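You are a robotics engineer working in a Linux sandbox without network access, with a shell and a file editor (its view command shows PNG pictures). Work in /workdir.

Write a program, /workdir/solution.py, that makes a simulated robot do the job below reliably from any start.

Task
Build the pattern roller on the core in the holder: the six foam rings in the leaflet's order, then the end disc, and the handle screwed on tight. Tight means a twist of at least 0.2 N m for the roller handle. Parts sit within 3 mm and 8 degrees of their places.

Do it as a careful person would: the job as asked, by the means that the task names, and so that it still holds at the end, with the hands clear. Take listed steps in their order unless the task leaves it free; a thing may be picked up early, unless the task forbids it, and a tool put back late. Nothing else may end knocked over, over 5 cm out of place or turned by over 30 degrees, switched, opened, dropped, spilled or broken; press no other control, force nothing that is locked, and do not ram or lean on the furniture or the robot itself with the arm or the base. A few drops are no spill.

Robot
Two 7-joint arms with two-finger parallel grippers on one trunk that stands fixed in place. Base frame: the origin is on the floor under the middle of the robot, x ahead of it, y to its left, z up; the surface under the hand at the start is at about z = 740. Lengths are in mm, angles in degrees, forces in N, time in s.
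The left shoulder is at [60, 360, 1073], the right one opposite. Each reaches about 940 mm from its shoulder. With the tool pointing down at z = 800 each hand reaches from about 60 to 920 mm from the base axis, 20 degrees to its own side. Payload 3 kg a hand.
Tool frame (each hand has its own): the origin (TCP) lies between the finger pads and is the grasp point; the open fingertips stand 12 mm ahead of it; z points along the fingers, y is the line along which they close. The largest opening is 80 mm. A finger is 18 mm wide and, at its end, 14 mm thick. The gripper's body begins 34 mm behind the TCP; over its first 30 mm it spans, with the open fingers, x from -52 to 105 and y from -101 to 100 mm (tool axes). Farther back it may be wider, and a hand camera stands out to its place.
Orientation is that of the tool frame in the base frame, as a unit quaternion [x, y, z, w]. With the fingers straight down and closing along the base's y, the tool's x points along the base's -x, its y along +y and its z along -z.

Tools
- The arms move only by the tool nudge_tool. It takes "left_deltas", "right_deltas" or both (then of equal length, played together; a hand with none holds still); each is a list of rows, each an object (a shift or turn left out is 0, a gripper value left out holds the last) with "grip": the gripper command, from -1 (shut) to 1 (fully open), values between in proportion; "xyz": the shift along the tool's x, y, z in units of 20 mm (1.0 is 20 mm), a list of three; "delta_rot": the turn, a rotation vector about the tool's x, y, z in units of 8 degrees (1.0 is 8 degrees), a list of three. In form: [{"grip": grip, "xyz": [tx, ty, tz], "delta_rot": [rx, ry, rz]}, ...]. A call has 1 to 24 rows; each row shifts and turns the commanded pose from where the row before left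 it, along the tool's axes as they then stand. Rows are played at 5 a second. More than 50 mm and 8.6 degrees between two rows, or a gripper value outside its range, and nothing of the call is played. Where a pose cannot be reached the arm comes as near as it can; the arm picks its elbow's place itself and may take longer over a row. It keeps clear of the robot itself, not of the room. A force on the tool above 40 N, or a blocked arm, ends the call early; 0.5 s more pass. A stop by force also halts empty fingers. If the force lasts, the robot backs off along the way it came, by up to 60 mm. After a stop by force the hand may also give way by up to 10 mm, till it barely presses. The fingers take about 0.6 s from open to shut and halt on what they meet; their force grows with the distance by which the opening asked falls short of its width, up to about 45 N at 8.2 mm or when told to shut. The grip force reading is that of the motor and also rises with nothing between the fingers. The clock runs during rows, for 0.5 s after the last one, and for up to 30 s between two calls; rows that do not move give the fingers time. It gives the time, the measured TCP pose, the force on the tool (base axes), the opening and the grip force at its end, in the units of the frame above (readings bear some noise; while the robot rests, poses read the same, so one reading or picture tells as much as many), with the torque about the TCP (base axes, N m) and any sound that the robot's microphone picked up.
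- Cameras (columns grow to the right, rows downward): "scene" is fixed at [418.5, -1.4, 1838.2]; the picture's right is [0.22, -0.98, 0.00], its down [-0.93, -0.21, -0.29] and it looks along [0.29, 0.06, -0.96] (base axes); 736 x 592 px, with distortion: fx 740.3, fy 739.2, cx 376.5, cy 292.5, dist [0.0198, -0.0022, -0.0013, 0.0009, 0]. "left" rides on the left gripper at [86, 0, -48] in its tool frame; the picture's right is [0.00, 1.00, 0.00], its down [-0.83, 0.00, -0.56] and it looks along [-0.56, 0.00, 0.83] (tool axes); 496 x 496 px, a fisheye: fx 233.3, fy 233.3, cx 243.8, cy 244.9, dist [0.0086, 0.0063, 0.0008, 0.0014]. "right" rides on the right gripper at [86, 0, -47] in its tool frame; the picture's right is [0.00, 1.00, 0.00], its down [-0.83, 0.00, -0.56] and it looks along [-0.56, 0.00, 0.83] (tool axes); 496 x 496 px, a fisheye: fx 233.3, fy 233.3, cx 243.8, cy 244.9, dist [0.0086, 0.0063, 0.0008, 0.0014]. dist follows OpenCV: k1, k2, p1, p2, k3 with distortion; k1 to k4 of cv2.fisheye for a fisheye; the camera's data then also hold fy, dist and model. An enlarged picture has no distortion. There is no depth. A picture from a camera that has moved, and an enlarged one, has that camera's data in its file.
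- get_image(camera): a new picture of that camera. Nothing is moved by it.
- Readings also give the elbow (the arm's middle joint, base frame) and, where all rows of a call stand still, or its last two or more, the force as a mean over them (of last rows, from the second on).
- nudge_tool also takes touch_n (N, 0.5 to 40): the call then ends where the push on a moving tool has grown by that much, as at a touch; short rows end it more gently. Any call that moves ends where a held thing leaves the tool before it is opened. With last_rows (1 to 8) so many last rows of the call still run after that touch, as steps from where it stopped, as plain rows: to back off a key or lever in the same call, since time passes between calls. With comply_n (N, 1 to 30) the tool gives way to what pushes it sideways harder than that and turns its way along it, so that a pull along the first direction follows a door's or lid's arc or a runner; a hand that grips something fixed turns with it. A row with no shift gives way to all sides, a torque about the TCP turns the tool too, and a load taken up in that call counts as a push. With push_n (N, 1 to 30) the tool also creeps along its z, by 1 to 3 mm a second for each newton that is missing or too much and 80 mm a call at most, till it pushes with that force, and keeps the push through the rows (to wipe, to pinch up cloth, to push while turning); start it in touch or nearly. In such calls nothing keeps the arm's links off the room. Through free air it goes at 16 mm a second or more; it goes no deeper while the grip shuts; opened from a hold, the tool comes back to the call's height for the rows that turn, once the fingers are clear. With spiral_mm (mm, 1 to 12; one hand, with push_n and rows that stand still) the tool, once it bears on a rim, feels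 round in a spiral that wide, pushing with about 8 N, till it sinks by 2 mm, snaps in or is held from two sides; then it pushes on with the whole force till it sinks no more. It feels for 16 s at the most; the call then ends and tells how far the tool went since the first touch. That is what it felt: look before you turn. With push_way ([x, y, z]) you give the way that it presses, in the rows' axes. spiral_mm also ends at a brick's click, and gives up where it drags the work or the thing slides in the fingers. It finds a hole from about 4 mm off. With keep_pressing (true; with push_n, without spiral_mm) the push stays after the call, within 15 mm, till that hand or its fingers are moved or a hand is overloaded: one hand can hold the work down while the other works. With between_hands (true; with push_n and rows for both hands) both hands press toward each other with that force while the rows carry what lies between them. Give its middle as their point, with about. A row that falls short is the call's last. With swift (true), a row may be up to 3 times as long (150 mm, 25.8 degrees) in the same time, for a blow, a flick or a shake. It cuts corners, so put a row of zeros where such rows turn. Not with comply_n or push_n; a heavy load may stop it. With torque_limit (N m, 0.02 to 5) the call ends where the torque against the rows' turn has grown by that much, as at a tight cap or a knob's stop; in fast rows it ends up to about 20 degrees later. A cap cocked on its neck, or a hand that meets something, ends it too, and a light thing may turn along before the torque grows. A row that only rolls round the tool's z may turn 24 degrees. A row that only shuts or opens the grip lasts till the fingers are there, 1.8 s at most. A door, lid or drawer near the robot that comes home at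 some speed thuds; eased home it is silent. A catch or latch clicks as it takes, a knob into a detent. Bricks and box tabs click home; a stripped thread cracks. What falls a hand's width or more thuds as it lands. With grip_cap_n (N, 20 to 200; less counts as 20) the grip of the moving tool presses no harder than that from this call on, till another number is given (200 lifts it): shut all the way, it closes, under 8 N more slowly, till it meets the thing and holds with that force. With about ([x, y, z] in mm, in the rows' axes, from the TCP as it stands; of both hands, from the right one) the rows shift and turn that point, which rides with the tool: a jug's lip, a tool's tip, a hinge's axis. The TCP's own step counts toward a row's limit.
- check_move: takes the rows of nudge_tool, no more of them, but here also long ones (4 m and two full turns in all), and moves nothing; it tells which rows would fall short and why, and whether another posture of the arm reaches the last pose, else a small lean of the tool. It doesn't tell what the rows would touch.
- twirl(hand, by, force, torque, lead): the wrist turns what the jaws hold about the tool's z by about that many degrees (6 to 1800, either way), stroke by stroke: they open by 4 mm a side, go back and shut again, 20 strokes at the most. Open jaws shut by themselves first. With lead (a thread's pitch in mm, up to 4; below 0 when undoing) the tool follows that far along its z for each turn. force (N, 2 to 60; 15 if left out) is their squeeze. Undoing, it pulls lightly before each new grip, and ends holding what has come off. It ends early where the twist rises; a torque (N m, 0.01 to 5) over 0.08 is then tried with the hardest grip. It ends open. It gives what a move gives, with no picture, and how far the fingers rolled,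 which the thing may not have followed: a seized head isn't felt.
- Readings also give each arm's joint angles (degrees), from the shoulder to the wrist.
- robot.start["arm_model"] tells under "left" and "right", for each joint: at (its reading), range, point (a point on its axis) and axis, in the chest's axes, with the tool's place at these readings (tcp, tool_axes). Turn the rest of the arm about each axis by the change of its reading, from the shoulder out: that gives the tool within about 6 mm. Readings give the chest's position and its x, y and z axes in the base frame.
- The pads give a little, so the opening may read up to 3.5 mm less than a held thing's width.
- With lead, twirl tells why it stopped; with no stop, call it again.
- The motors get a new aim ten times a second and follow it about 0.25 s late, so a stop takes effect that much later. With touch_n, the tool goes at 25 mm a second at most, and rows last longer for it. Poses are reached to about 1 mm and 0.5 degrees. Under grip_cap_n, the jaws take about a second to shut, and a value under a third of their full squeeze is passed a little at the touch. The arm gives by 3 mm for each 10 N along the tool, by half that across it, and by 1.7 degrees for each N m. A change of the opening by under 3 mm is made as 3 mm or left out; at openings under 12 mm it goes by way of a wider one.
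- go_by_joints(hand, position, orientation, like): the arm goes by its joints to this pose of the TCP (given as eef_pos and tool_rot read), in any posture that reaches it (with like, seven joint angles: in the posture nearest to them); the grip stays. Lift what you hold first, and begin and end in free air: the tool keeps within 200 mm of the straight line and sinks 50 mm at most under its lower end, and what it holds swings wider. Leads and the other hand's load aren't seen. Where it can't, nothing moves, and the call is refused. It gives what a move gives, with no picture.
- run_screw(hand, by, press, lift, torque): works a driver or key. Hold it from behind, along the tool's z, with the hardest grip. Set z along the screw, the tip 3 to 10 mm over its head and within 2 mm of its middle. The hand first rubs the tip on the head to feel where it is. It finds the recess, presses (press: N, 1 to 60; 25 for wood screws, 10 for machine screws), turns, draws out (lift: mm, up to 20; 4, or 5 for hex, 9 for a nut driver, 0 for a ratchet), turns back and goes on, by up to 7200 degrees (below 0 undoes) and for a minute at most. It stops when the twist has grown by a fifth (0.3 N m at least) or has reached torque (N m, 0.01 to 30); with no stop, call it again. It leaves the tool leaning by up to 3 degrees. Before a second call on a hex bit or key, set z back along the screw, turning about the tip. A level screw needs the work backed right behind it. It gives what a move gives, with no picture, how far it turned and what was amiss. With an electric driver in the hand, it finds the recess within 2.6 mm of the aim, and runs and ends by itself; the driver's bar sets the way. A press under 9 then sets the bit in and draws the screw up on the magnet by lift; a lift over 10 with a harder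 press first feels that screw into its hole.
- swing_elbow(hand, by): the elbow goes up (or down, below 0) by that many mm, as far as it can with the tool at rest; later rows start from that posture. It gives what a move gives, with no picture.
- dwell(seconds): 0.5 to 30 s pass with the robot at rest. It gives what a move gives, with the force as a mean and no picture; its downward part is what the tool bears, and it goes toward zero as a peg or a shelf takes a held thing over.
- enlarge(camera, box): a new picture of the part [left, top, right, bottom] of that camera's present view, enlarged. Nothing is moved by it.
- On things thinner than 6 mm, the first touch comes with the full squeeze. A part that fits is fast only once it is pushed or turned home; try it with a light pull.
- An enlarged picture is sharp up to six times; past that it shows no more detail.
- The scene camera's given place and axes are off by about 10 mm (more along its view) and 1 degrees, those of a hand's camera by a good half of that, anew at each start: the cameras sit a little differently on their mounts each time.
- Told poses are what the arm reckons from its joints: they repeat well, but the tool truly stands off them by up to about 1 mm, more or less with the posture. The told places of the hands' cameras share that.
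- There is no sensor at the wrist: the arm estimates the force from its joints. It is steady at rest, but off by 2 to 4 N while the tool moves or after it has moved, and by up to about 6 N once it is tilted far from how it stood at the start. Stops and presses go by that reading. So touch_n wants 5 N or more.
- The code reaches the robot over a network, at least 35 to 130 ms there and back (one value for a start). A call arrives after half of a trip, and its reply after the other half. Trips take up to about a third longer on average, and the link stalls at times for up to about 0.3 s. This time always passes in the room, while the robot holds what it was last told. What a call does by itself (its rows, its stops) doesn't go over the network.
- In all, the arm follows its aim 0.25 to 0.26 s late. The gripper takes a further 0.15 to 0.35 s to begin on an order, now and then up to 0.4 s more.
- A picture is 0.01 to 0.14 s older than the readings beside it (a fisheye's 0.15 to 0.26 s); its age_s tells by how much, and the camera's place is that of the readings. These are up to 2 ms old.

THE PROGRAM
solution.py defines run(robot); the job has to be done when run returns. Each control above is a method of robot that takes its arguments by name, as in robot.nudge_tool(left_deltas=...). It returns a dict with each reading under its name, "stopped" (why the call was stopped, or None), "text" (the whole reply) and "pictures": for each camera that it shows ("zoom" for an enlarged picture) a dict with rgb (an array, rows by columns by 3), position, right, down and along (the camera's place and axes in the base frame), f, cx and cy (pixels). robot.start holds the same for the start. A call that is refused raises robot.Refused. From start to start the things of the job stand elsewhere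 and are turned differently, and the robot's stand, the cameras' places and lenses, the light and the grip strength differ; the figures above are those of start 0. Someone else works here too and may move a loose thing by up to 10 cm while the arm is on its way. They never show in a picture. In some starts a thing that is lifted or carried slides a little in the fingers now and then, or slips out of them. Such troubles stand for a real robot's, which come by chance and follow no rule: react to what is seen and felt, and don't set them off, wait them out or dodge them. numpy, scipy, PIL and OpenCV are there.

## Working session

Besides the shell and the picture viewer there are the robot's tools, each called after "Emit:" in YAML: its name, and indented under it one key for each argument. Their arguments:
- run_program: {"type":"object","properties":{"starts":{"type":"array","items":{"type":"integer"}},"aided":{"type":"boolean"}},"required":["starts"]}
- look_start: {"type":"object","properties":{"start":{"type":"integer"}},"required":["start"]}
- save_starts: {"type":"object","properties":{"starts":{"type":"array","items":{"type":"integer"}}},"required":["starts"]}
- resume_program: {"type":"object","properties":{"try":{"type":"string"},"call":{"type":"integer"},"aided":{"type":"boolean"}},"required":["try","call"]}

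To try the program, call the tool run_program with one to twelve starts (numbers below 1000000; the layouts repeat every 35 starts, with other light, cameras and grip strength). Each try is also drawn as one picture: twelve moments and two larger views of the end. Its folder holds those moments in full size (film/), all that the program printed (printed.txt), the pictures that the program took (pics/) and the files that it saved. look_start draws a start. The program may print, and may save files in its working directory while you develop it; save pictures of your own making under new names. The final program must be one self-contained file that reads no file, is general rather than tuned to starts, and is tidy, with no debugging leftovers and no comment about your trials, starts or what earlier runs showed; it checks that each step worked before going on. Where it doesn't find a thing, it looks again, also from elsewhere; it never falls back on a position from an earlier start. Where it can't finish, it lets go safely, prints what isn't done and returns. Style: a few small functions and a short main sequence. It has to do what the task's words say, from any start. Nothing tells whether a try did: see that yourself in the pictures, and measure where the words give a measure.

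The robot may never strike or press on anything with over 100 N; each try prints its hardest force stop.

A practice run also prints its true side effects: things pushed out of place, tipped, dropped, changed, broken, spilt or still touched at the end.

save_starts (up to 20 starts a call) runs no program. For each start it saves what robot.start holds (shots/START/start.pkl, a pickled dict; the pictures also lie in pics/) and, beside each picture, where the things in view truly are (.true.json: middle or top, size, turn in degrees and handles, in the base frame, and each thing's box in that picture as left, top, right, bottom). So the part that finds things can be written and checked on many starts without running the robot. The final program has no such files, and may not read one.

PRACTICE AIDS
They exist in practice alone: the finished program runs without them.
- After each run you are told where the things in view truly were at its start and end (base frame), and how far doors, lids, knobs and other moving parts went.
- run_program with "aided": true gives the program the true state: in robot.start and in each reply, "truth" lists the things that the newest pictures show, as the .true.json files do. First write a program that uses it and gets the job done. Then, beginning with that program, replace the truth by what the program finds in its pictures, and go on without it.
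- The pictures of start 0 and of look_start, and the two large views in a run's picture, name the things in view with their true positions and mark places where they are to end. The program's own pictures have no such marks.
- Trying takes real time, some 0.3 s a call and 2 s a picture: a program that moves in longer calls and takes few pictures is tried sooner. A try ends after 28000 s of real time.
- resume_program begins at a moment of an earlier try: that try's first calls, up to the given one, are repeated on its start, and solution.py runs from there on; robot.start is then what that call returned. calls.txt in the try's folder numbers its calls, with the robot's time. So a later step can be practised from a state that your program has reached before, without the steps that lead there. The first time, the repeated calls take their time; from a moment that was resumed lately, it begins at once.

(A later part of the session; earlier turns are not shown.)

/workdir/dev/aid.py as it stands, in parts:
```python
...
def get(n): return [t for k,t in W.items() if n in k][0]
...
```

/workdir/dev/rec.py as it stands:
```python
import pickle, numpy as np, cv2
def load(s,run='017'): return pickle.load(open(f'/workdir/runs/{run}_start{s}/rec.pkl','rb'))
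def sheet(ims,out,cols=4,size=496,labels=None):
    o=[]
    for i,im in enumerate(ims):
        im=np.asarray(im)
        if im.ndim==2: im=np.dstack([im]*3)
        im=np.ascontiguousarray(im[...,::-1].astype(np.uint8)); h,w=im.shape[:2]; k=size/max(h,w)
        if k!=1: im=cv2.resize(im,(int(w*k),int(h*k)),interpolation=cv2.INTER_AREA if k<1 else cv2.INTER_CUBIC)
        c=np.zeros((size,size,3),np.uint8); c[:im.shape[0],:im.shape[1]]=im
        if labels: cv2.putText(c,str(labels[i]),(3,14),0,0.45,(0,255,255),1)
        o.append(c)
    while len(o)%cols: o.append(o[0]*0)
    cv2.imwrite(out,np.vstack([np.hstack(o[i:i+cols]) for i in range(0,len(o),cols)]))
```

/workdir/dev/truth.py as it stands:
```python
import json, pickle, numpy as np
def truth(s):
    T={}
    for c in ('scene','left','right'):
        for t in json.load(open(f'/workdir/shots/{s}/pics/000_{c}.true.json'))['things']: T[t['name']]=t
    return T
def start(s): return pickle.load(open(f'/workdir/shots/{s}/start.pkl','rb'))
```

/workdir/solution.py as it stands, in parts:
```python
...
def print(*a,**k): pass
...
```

View /workdir/tmp/a.png

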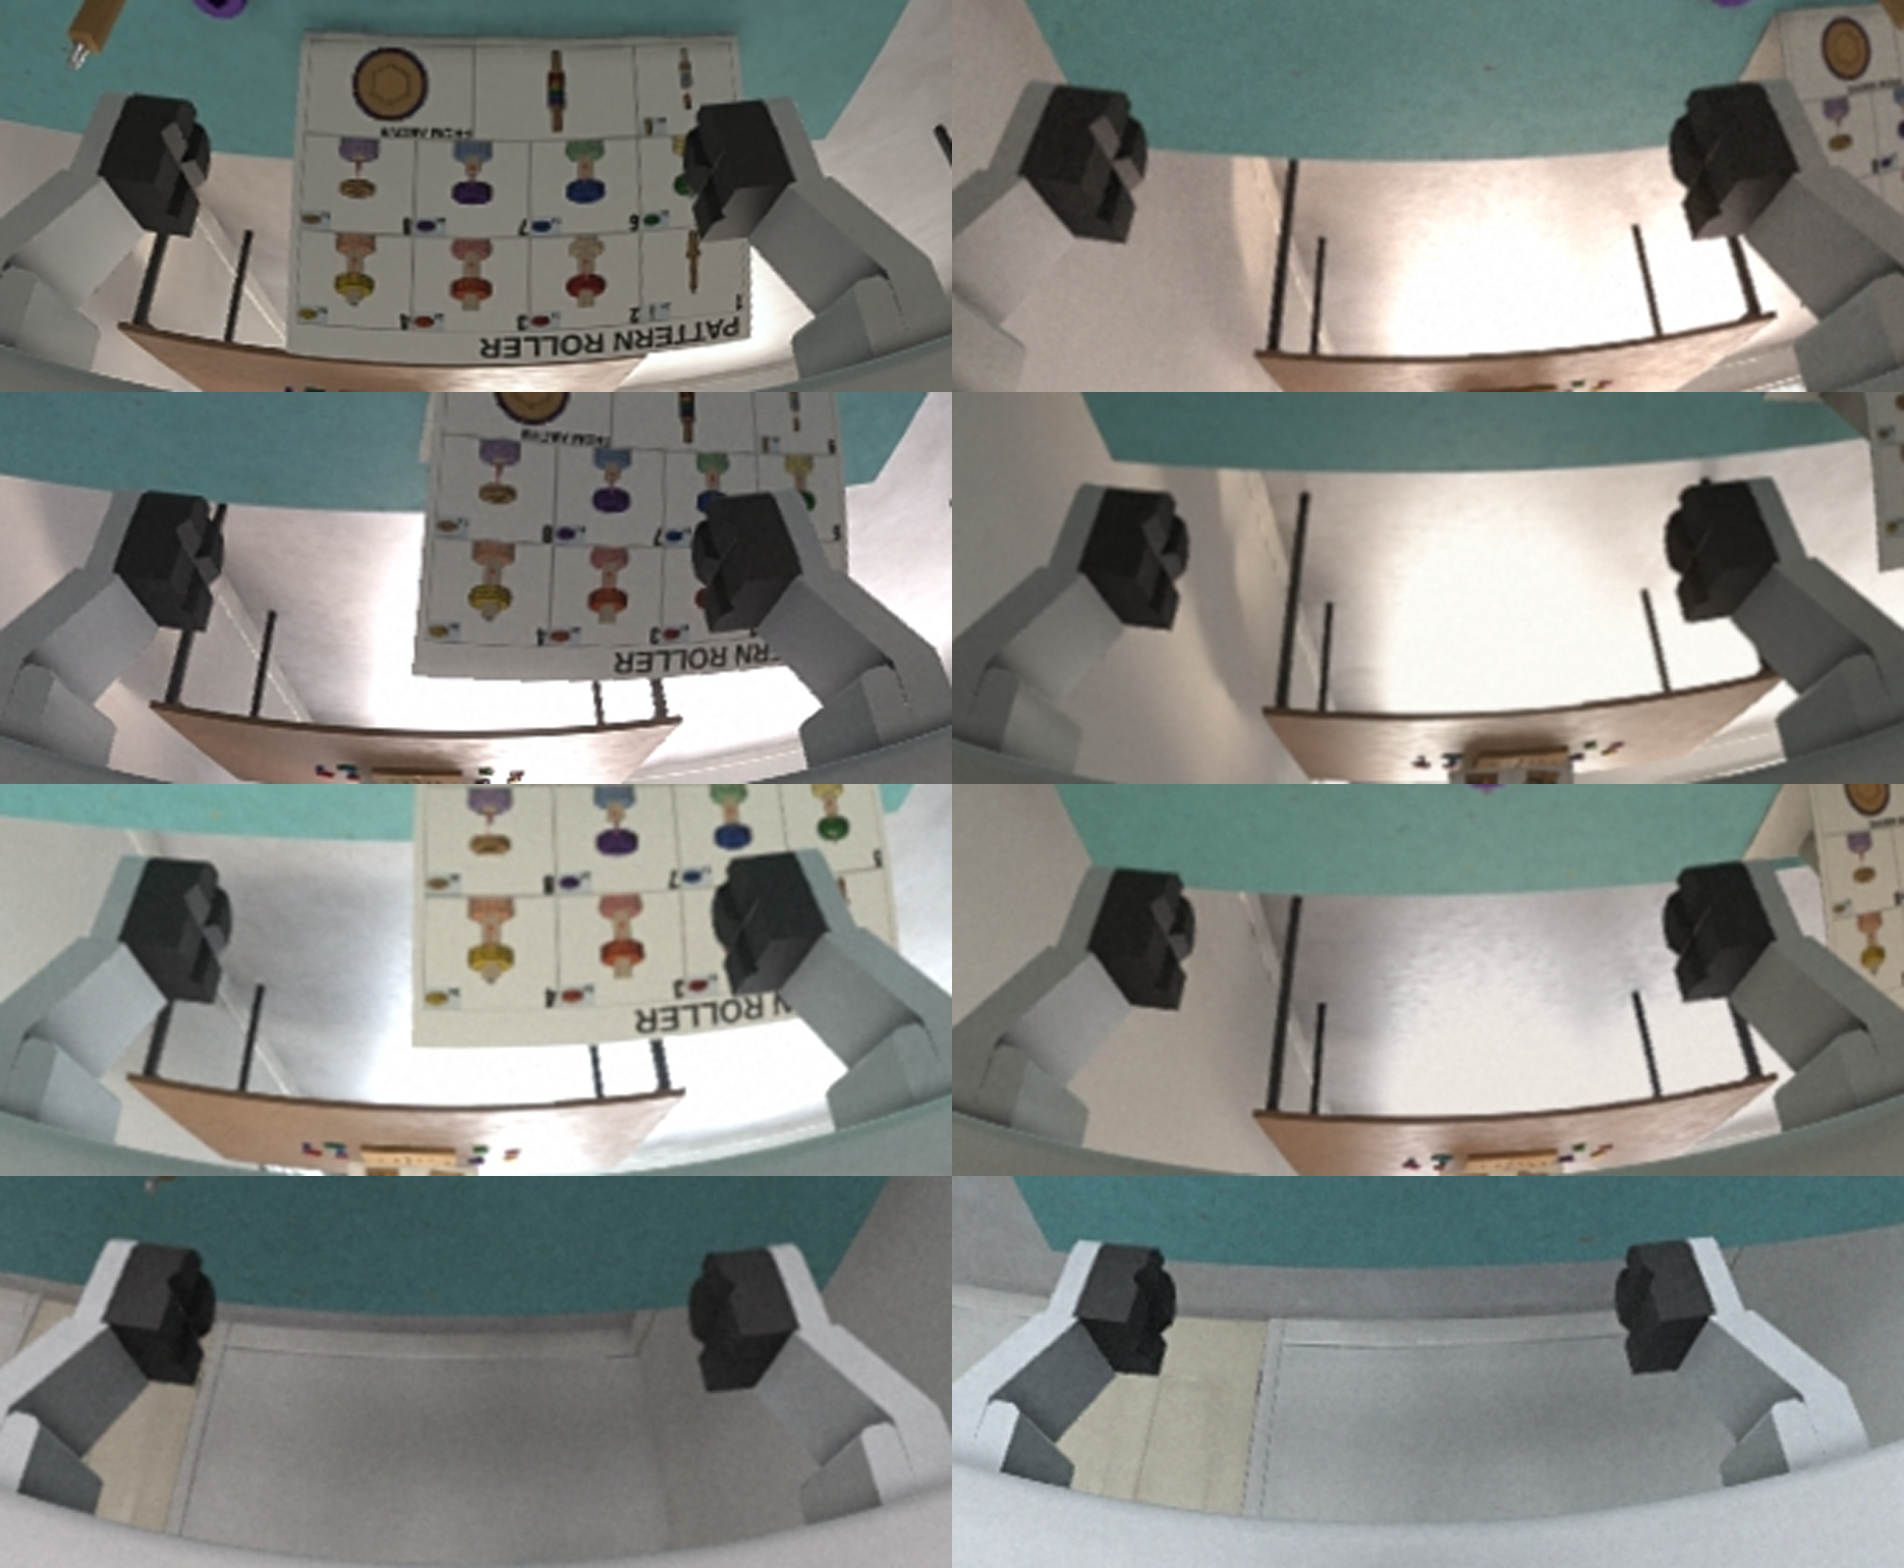

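```bash
cd /workdir; cat > dev/v1.py <<'E'
import itertools, cv2, numpy as np
from scipy.linalg import null_space
from scipy.spatial import ConvexHull
from scipy.spatial.transform import Rotation as Rot
TABLE=740.
RANDOM=np.random.default_rng(0)
def unit(v): return v/np.linalg.norm(v,axis=-1,keepdims=True)
def turn(yaw,pitch=0): return Rot.from_euler('ZY',[yaw,pitch],degrees=True).as_matrix()
def box(xs,ys,zs): return np.array(list(itertools.product(xs,ys,zs)),float)
def prism(sides,radius,*heights):
    angles=(np.arange(sides)+.5)*2*np.pi/sides
    return np.array([(radius*np.cos(a),radius*np.sin(a),z) for a in angles for z in heights])
def project(picture,points):
    local=(points-picture['position'])@np.array([picture[k] for k in ('right','down','along')]).T
    off=np.hypot(local[...,0],local[...,1])+1e-9
    angle=np.arctan2(off,local[...,2])
    if picture.get('model')=='fisheye': bent=angle*np.polyval([*picture['dist'][::-1],1],angle**2)
    else: bent=np.tan(np.minimum(angle,1.5))
    return local[...,:2]*(bent/off)[...,None]*[picture['f'],picture.get('fy',picture['f'])]+[picture['cx'],picture['cy']]
def sample(picture,image,points):
    return cv2.remap(image,project(picture,points).astype(np.float32),None,cv2.INTER_LINEAR,borderMode=cv2.BORDER_REPLICATE)
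def outline(shape,eye,n=40):
    points,inward=[],[]
    for corners,sign in shape:
        rays=corners-eye; ahead=rays.mean(0)
        rim=corners[ConvexHull(rays@null_space([ahead])/(rays@ahead)[:,None]).vertices]
        edges=np.roll(rim,-1,0)-rim
        ends=np.r_[0,np.cumsum(np.linalg.norm(edges,axis=1))]
        edge,share=np.divmod(np.interp((np.arange(n)+.5)*ends[-1]/n,ends,range(len(ends))),1)
        edge=edge.astype(int)
        on=rim[edge]+share[:,None]*edges[edge]
        normals=unit(np.cross(edges[edge],on-eye))
        points.append(on); inward.append(normals*sign*np.sign(normals@ahead)[:,None])
    return np.vstack(points),np.vstack(inward)
def fit(picture,mix,shape,origin,axes,spread,wide=4.,fine=.4,soft=15.,n=200,it=14):
    image=cv2.GaussianBlur(picture['rgb']@np.float32(mix),(0,0),.7)
    mean,cov=np.zeros(6),np.diag(np.square(spread,dtype=float))
    for width in np.geomspace(wide,fine,it):
        steps=RANDOM.multivariate_normal(mean,cov,n); steps[0]=mean
        turns=Rot.from_rotvec(steps[:,3:],degrees=True).as_matrix()@axes
        points,inward=outline(shape,(picture['position']-origin-mean[:3])@turns[0])
        inner,outer=(sample(picture,image,(points+side*width*inward)@turns.transpose(0,2,1)+origin+steps[:,None,:3]) for side in (1,-1))
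        scores=np.arcsinh((inner-outer)/soft).mean(1)
        best=steps[np.argsort(-scores)[:n//8]]
        mean,cov=best.mean(0),.3*cov+np.cov(best.T)
    return np.mean(inner[0]-outer[0]>3),origin+mean[:3],Rot.from_rotvec(mean[3:],degrees=True).as_matrix()@axes
def draw(picture,shape,p,R,im=None,col=(255,255,255),k=1):
    im=cv2.resize(picture['rgb'],None,fx=k,fy=k,interpolation=cv2.INTER_CUBIC) if im is None else im
    pts,_=outline(shape,(picture['position']-p)@R,60)
    for u,v in project(picture,pts@R.T+p): cv2.circle(im,(int(round(((u+.5)*k-.5)*16)),int(round(((v+.5)*k-.5)*16))),10,col,-1,cv2.LINE_AA,4)
    return im
def pads(x=9,y0=40,y1=48.7,z0=-7,z1=12): return [(box((-x,x),(s*y0,s*y1),(z0,z1)),1) for s in (-1,1)]
def flat(r,h,hole=19): return [(prism(24,r,h/2),1),(prism(4,hole/2**.5,h/2),-1)]
MIX={'dotted':(1,-1,0),'barred':(1,0,-1),'starred':(0,1,-1),'chequered':(0,1,-1),'speckled':(0,-1,1),'diamond':(0,-1,1),'end disc':(1,0,-1)}
def yaw_of(R): return np.degrees(np.arctan2(R[1,0],R[0,0]))
def wrap(a,m): return (a+m/2)%m-m/2
E
python3 - <<'E'
import sys,time; sys.path.insert(0,'dev')
from rec import *
from truth import *
from v1 import *
ims=[];O=[]
for s in range(35):
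    st=start(s)
    for c in ('left','right'):
        pic=st['pictures'][c]; p=np.array(st[c+'_eef_pos']); R=Rot.from_quat(st[c+'_tool_rot']).as_matrix()
        t=time.time(); sc,q,Q=fit(pic,(-1/3,-1/3,-1/3),pads(),p,R,(4,4,4,0,0,0),wide=5,fine=.6)
        sc2,q2,Q=fit(pic,(-1/3,-1/3,-1/3),pads(),p,R,(4,4,4,0,0,0),wide=5,fine=.6)
        O.append([*(q-p)@R,sc,np.linalg.norm(q-q2)])
        if s in (0,3,9,17): ims.append(draw(pic,pads(),q,Q,k=3)[870:1290,240:1260])
O=np.array(O); print(O.mean(0).round(2),O.std(0).round(2),O.min(0).round(2),O.max(0).round(2),time.time()-t)
o=np.vstack([np.hstack(ims[i:i+2]) for i in range(0,8,2)])
cv2.imwrite('tmp/a.png',o[...,::-1])
E
```

```text
[-0.13  0.26  1.27  0.84  0.23] [4.67 3.17 4.84 0.03 0.13] [-11.56  -8.2  -13.     0.75   0.02] [11.05  7.11 13.15  0.92  0.78] 0.08053898811340332
```

View /workdir/tmp/a.png

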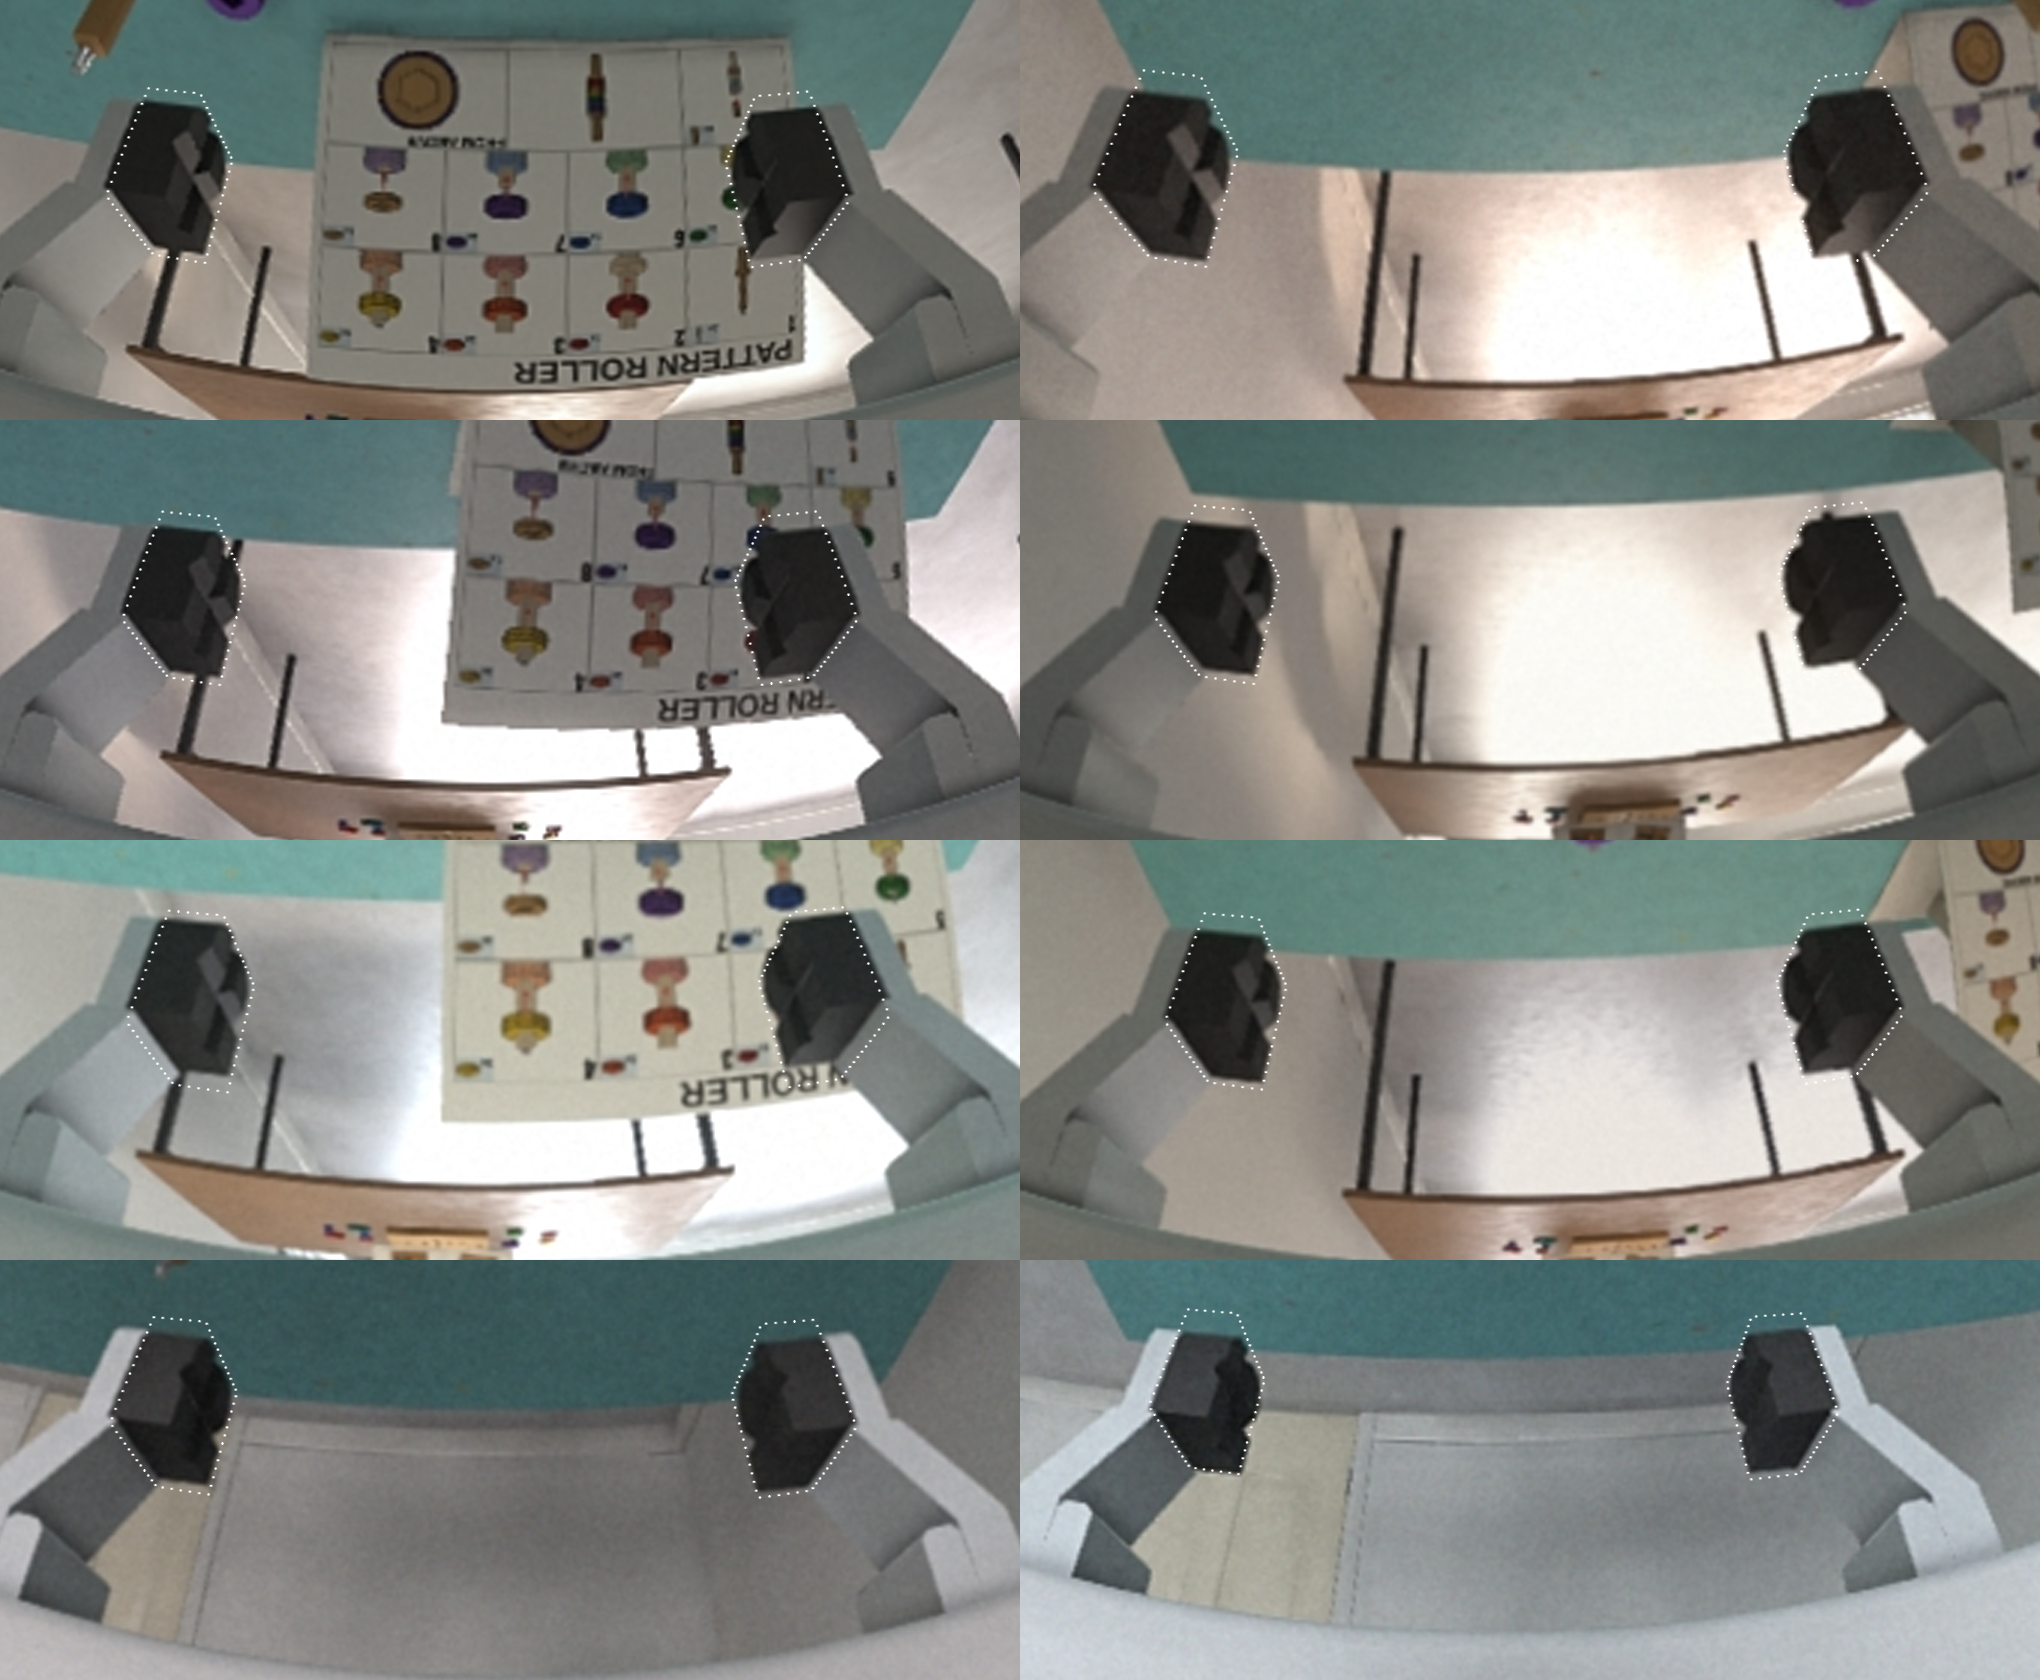

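```bash
cd /workdir; cat > dev/t_ring.py <<'E'
import sys,time; sys.path.insert(0,'dev')
from rec import *
from v1 import *
def tr(d,name):
    for t in d['truth']:
        if name in t['name']: return t
def calibrated(pic,tool,off):
    return dict(pic,position=np.array(pic['position'])-tool[1]@off)
out=[];ims=[];lab=[]
for s in (0,3,9,17,22):
    r=load(s); off={}
    for d in r[:2]:
        sc,q,Q=fit(d['pic'],(-1/3,)*3,pads(8.7,40,48.7,-6.5,10.5),*d['tool'],(5,5,5,0,0,0),wide=5,fine=.6); off[d['side']]=(q-d['tool'][0])@d['tool'][1]
    for d in r:
        kind,_,name=d['tag'].partition(' ')
        if kind not in ('table','held','far'): continue
        t=tr(d,name)
        if t is None: print('no truth',s,d['tag']); continue
        if kind=='held' and d['pose'][4]<-1: continue
        z=calibrated(d['zoom'],d['tool'],off[d['side']])
        sh=flat(23.3,10,19) if 'disc' in name else flat(24.3,18,19)
        p0=np.array(t['centre']); R0=turn(t['yaw'])
        dist=np.linalg.norm(p0-z['position'])
        sc,p,R=fit(z,MIX[name],sh,p0,R0,(3,3,2 if kind!='far' else 0,0,0,5),wide=4,fine=max(.3,dist/1200),it=18)
        print(s,d['side'][0],d['tag'],d['pose'][3:].round(),'%.2f'%sc,((p-p0)@turn(d['pose'][3])).round(1),round(wrap(yaw_of(R)-t['yaw'],90),1))
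        out.append(dict(s=s,side=d['side'],kind=kind,name=name,tool=d['tool'],cam=np.array(d['zoom']['position']),vec=p+[0,0,sh[0][0][0,2]]-z['position'],true=p0+[0,0,sh[0][0][0,2]]))
        if kind!='far' and s in(0,3): ims.append(draw(z,sh,p,R)); lab.append(d['tag'])
pickle.dump(out,open('tmp/rays.pkl','wb'))
sheet(ims[:16],'tmp/a.png',4,496,lab)
E
python3 dev/t_ring.py | grep -v far
```

```text
0 r table dotted [0. 0.] 1.00 [ 1.9  0.7 -1.2] -0.2
0 r held dotted [44.  0.] 0.75 [-0.6  0.6  0.4] 4.5
0 l table barred [15.  0.] 0.99 [-0.4  0.1  1.1] -0.9
0 l held barred [-28.   0.] 0.76 [-0.8  0.4  1.1] -2.4
0 l table starred [-30. -15.] 0.75 [-1.3  0.7  0.9] -0.0
0 l table chequered [0. 0.] 0.89 [ 0.9  0.2 -0.2] -1.9
3 l table dotted [0. 0.] 0.89 [ 2.9 -0.4 -0.5] 1.6
3 l held dotted [-5.  0.] 0.54 [-0.1 -0.6  0.7] 6.3
3 l table barred [0. 0.] 0.99 [ 2.  -0.8 -0.2] -0.4
3 l held barred [-30.   0.] 0.71 [ 0.2 -0.2  1.2] -3.6
3 l table starred [-120.   28.] 0.74 [ 0.8 -0.9  0.3] 0.6
3 l held starred [-147.   28.] 0.61 [ 0.8 -0.8  0.5] 0.2
3 l table chequered [0. 0.] 0.69 [1.6 0.3 0.9] -0.6
3 l held chequered [42.  0.] 0.49 [-1.8  0.   1.7] -8.3
3 l table speckled [0. 0.] 0.94 [ 2.6 -0.4 -0.1] 0.4
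3 l held speckled [35.  0.] 0.78 [ 2.6 -1.1  0.1] 1.1
3 l table diamond [  0. -15.] 0.33 [-3.6  0.8  6.3] -5.8
3 l table end disc [0. 0.] 0.86 [ 2.7 -0.3 -0.2] 0.1
3 l held end disc [-10.   0.] 0.42 [ 0.9  0.1 -8.5] 0.7
9 l table dotted [-90.   0.] 0.72 [-1.2 -1.6  0.1] 2.9
9 l held dotted [-78.   0.] 0.51 [-1.9 -1.  -0.6] 3.6
9 l table barred [-15.   0.] 0.93 [ 1.1 -0.  -1.1] 0.7
9 l held barred [25.  0.] 0.82 [ 0.   0.6 -0.4] 5.1
9 r table starred [15.  0.] 0.99 [ 1.7  0.9 -0.7] -0.5
9 r held starred [8. 0.] 0.53 [-1.7  1.   1.1] -12.5
9 r table chequered [ 60. -15.] 0.80 [ 2.5 -0.5 -0.3] 0.6
9 l table speckled [-30.   0.] 0.75 [-0.1  0.1 -0.9] -2.3
9 l held speckled [-49.   0.] 0.49 [-0.8 -0.1 -0. ] -0.3
9 r table diamond [180.  40.] 0.57 [-0.3 -2.3  3.9] 9.4
9 r held diamond [202.  40.] 0.64 [ 0.5 -1.3  1.5] 5.7
9 r table end disc [0. 0.] 0.91 [ 1.7  0.8 -0. ] -0.4
9 r held end disc [9. 0.] 0.50 [1.2 1.9 0.9] 0.4
17 l table dotted [-45.   0.] 0.79 [ 0.2 -0.3  0.2] 0.8
17 l held dotted [-57.   0.] 0.56 [-1.4  0.2  0.9] 5.9
17 r table barred [-30.   0.] 0.97 [ 1.4 -1.2  1.5] -1.5
17 r held barred [-53.   0.] 0.71 [-0.8  0.3  2. ] 13.2
17 r table starred [15.  0.] 0.79 [ 0.8 -1.2  2.1] -1.5
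17 r held starred [59.  0.] 0.54 [-2.5 -0.9  1.7] 5.9
17 r table chequered [0. 0.] 0.79 [ 1.6 -1.3  1.1] -0.2
17 r held chequered [-1.  0.] 0.47 [-5.9 -1.5  3.7] 1.5
17 l table speckled [0. 0.] 0.61 [-0.6  0.4  1.2] 6.0
17 l held speckled [26.  0.] 0.46 [-2.4  1.   0.9] -17.9
17 l table diamond [-75. -28.] 0.68 [-0.9 -0.8  1.4] 0.2
17 l table end disc [0. 0.] 0.61 [-0.8  0.4  0.7] -1.4
17 l held end disc [9. 0.] 0.44 [-10.7   2.2   4.8] 0.6
22 l table dotted [0. 0.] 0.96 [ 0.8  0.5 -0.6] -1.7
22 l held dotted [41.  0.] 0.57 [-3.7  0.1  1.2] 7.8
22 l table barred [75. 40.] 0.97 [-0.3  0.5  1.6] 1.7
22 l held barred [28. 40.] 0.70 [-0.7  0.5  0.4] -2.3
22 l table starred [0. 0.] 0.75 [-0.1 -0.2  1.1] -1.5
22 l held starred [37.  0.] 0.57 [-4.4 -0.6  1.2] -5.3
22 l table chequered [0. 0.] 0.81 [ 0.7 -0.2 -0.7] -2.0
```

View /workdir/tmp/a.png

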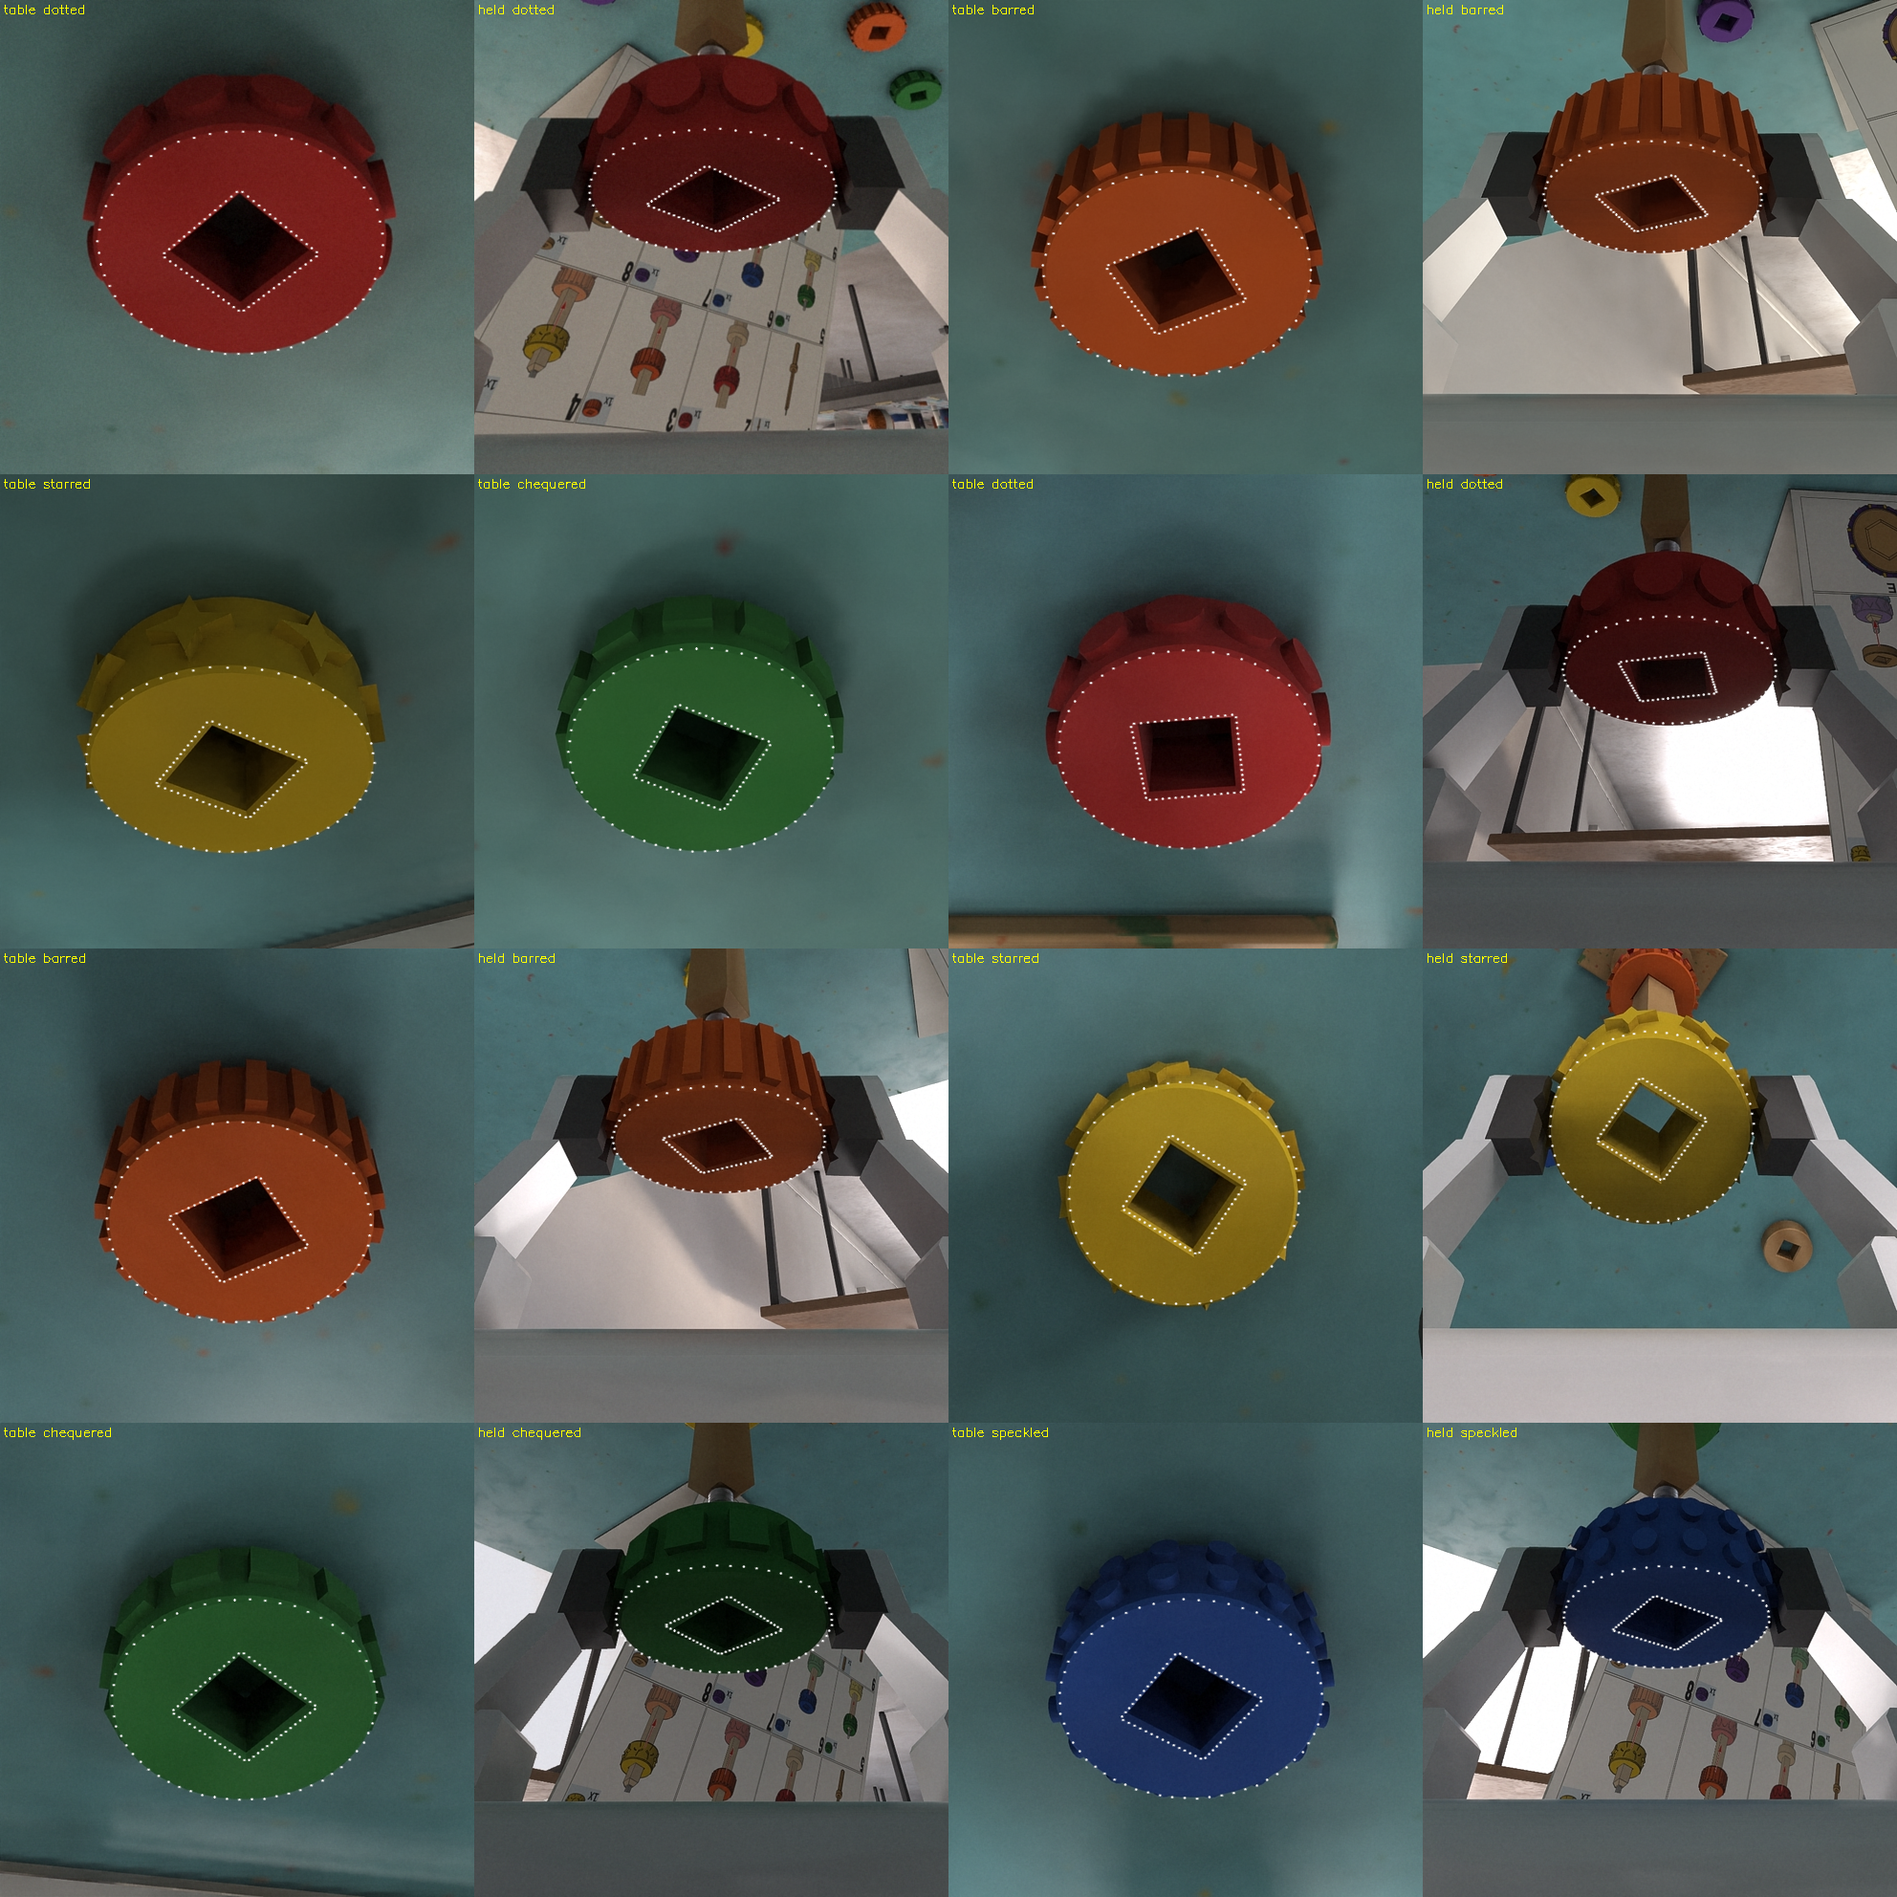

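```bash
cd /workdir; cat > dev/t_ring.py <<'E'
import sys,time; sys.path.insert(0,'dev')
from rec import *
from v1 import *
def tr(d,name):
    for t in d['truth']:
        if name in t['name']: return t
def calibrated(pic,tool,off):
    return dict(pic,position=np.array(pic['position'])-tool[1]@off)
CASES=[]
for s in (0,3,9,17,22):
    r=load(s); off={}
    for d in r[:2]:
        sc,q,Q=fit(d['pic'],(-1/3,)*3,pads(8.7,40,48.7,-6.5,10.5),*d['tool'],(5,5,5,0,0,0),wide=5,fine=.6); off[d['side']]=(q-d['tool'][0])@d['tool'][1]
    for d in r:
        kind,_,name=d['tag'].partition(' ')
        if kind not in ('table','held','far'): continue
        t=tr(d,name)
        if t is None or kind=='held' and d['pose'][4]<-1: continue
        CASES.append((s,kind,name,d,calibrated(d['zoom'],d['tool'],off[d['side']]),t))
def flat(r,h,hole,sink,body):
    return [(prism(24,r,h/2,*([-h/2] if body else [])),1),(prism(4,hole/2**.5,h/2-sink),-1)]
def run(r=24.3,rd=23.3,hole=17,sink=.5,body=0,soft=15,kinds=('table','held'),show=0,**k):
    E={k:[] for k in kinds}; ims=[];lab=[]
    for s,kind,name,d,z,t in CASES:
        if kind not in kinds: continue
        sh=flat(rd,10,hole,sink,body) if 'disc' in name else flat(r,18,hole,sink,body)
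        p0=np.array(t['centre']); R0=turn(t['yaw']); dist=np.linalg.norm(p0-z['position'])
        sc,p,R=fit(z,MIX[name],sh,p0,R0,(2,2,2 if kind=='held' else 0,0,0,5),wide=3,fine=max(.3,dist/1200),it=16,soft=soft,**k)
        e=[*((p-p0)@turn(d['pose'][3])),wrap(yaw_of(R)-t['yaw'],90),sc]; E[kind].append(e)
        if show: ims.append((-abs(e[3]),draw(z,sh,p,R),f"{s} {d['tag']} {np.round(e,1)}"))
    print(dict(r=r,rd=rd,hole=hole,sink=sink,body=body,soft=soft),*[f'\n   {k} mean {np.mean(e,0).round(2)} sd {np.std(e,0).round(2)} maxyaw {np.abs(e).max(0)[3]:.1f}' for k,e in E.items()])
    if show: ims.sort(key=lambda a:a[0]); sheet([a[1] for a in ims[:8]],'tmp/a.png',4,496,[a[2] for a in ims[:8]])
if __name__=='__main__':
    for hole,sink in ((17,0),(17,.5),(17,1),(16.5,.7),(17.5,.5)): run(hole=hole,sink=sink)
    run(body=1); run(body=1,soft=5); run(soft=5,show=1)
E
python3 dev/t_ring.py
```

```text
{'r': 24.3, 'rd': 23.3, 'hole': 17, 'sink': 0, 'body': 0, 'soft': 15} 
   table mean [ 0.64 -0.28  0.   -0.1   0.94] sd [1.04 0.79 0.   1.22 0.13] maxyaw 5.2 
   held mean [-0.97 -0.04  0.51 -0.31  0.75] sd [1.27 0.71 1.88 1.4  0.15] maxyaw 4.8
{'r': 24.3, 'rd': 23.3, 'hole': 17, 'sink': 0.5, 'body': 0, 'soft': 15} 
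   table mean [ 0.89 -0.28  0.   -0.04  0.93] sd [1.07 0.79 0.   1.07 0.13] maxyaw 4.6 
   held mean [-0.34 -0.02  0.44  0.09  0.75] sd [1.14 0.72 1.59 2.09 0.14] maxyaw 7.7
{'r': 24.3, 'rd': 23.3, 'hole': 17, 'sink': 1, 'body': 0, 'soft': 15} 
   table mean [ 1.12 -0.29  0.    0.02  0.93] sd [1.08 0.78 0.   0.76 0.12] maxyaw 1.9 
   held mean [ 0.03 -0.01  0.12  0.78  0.7 ] sd [1.87 0.77 2.14 1.73 0.17] maxyaw 3.5
{'r': 24.3, 'rd': 23.3, 'hole': 16.5, 'sink': 0.7, 'body': 0, 'soft': 15} 
   table mean [ 0.97 -0.27  0.    0.01  0.93] sd [1.07 0.78 0.   0.74 0.13] maxyaw 2.0 
   held mean [-0.39 -0.03  0.58 -0.23  0.77] sd [1.16 0.71 1.56 1.59 0.13] maxyaw 4.4
{'r': 24.3, 'rd': 23.3, 'hole': 17.5, 'sink': 0.5, 'body': 0, 'soft': 15} 
   table mean [ 0.95 -0.26  0.   -0.05  0.91] sd [1.06 0.81 0.   1.29 0.12] maxyaw 5.6 
   held mean [-0.09 -0.01 -0.07  0.52  0.7 ] sd [1.48 0.77 2.34 1.68 0.15] maxyaw 4.6
{'r': 24.3, 'rd': 23.3, 'hole': 17, 'sink': 0.5, 'body': 1, 'soft': 15} 
   table mean [ 0.91 -0.29  0.   -0.03  0.9 ] sd [1.04 0.8  0.   1.19 0.12] maxyaw 4.5 
   held mean [ 0.79 -0.09  0.52  0.39  0.83] sd [1.15 0.7  1.01 1.38 0.08] maxyaw 4.4
{'r': 24.3, 'rd': 23.3, 'hole': 17, 'sink': 0.5, 'body': 1, 'soft': 5} 
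   table mean [ 0.88 -0.28  0.    0.51  0.9 ] sd [1.04 0.81 0.   1.04 0.1 ] maxyaw 2.7 
   held mean [ 0.62 -0.1   0.57  0.39  0.83] sd [1.12 0.71 0.9  1.63 0.08] maxyaw 4.4
{'r': 24.3, 'rd': 23.3, 'hole': 17, 'sink': 0.5, 'body': 0, 'soft': 5} 
   table mean [ 0.84 -0.28  0.    0.09  0.94] sd [1.07 0.8  0.   0.91 0.12] maxyaw 3.0 
   held mean [-0.53 -0.02  0.47 -0.28  0.77] sd [1.12 0.72 1.65 2.02 0.14] maxyaw 7.8
```

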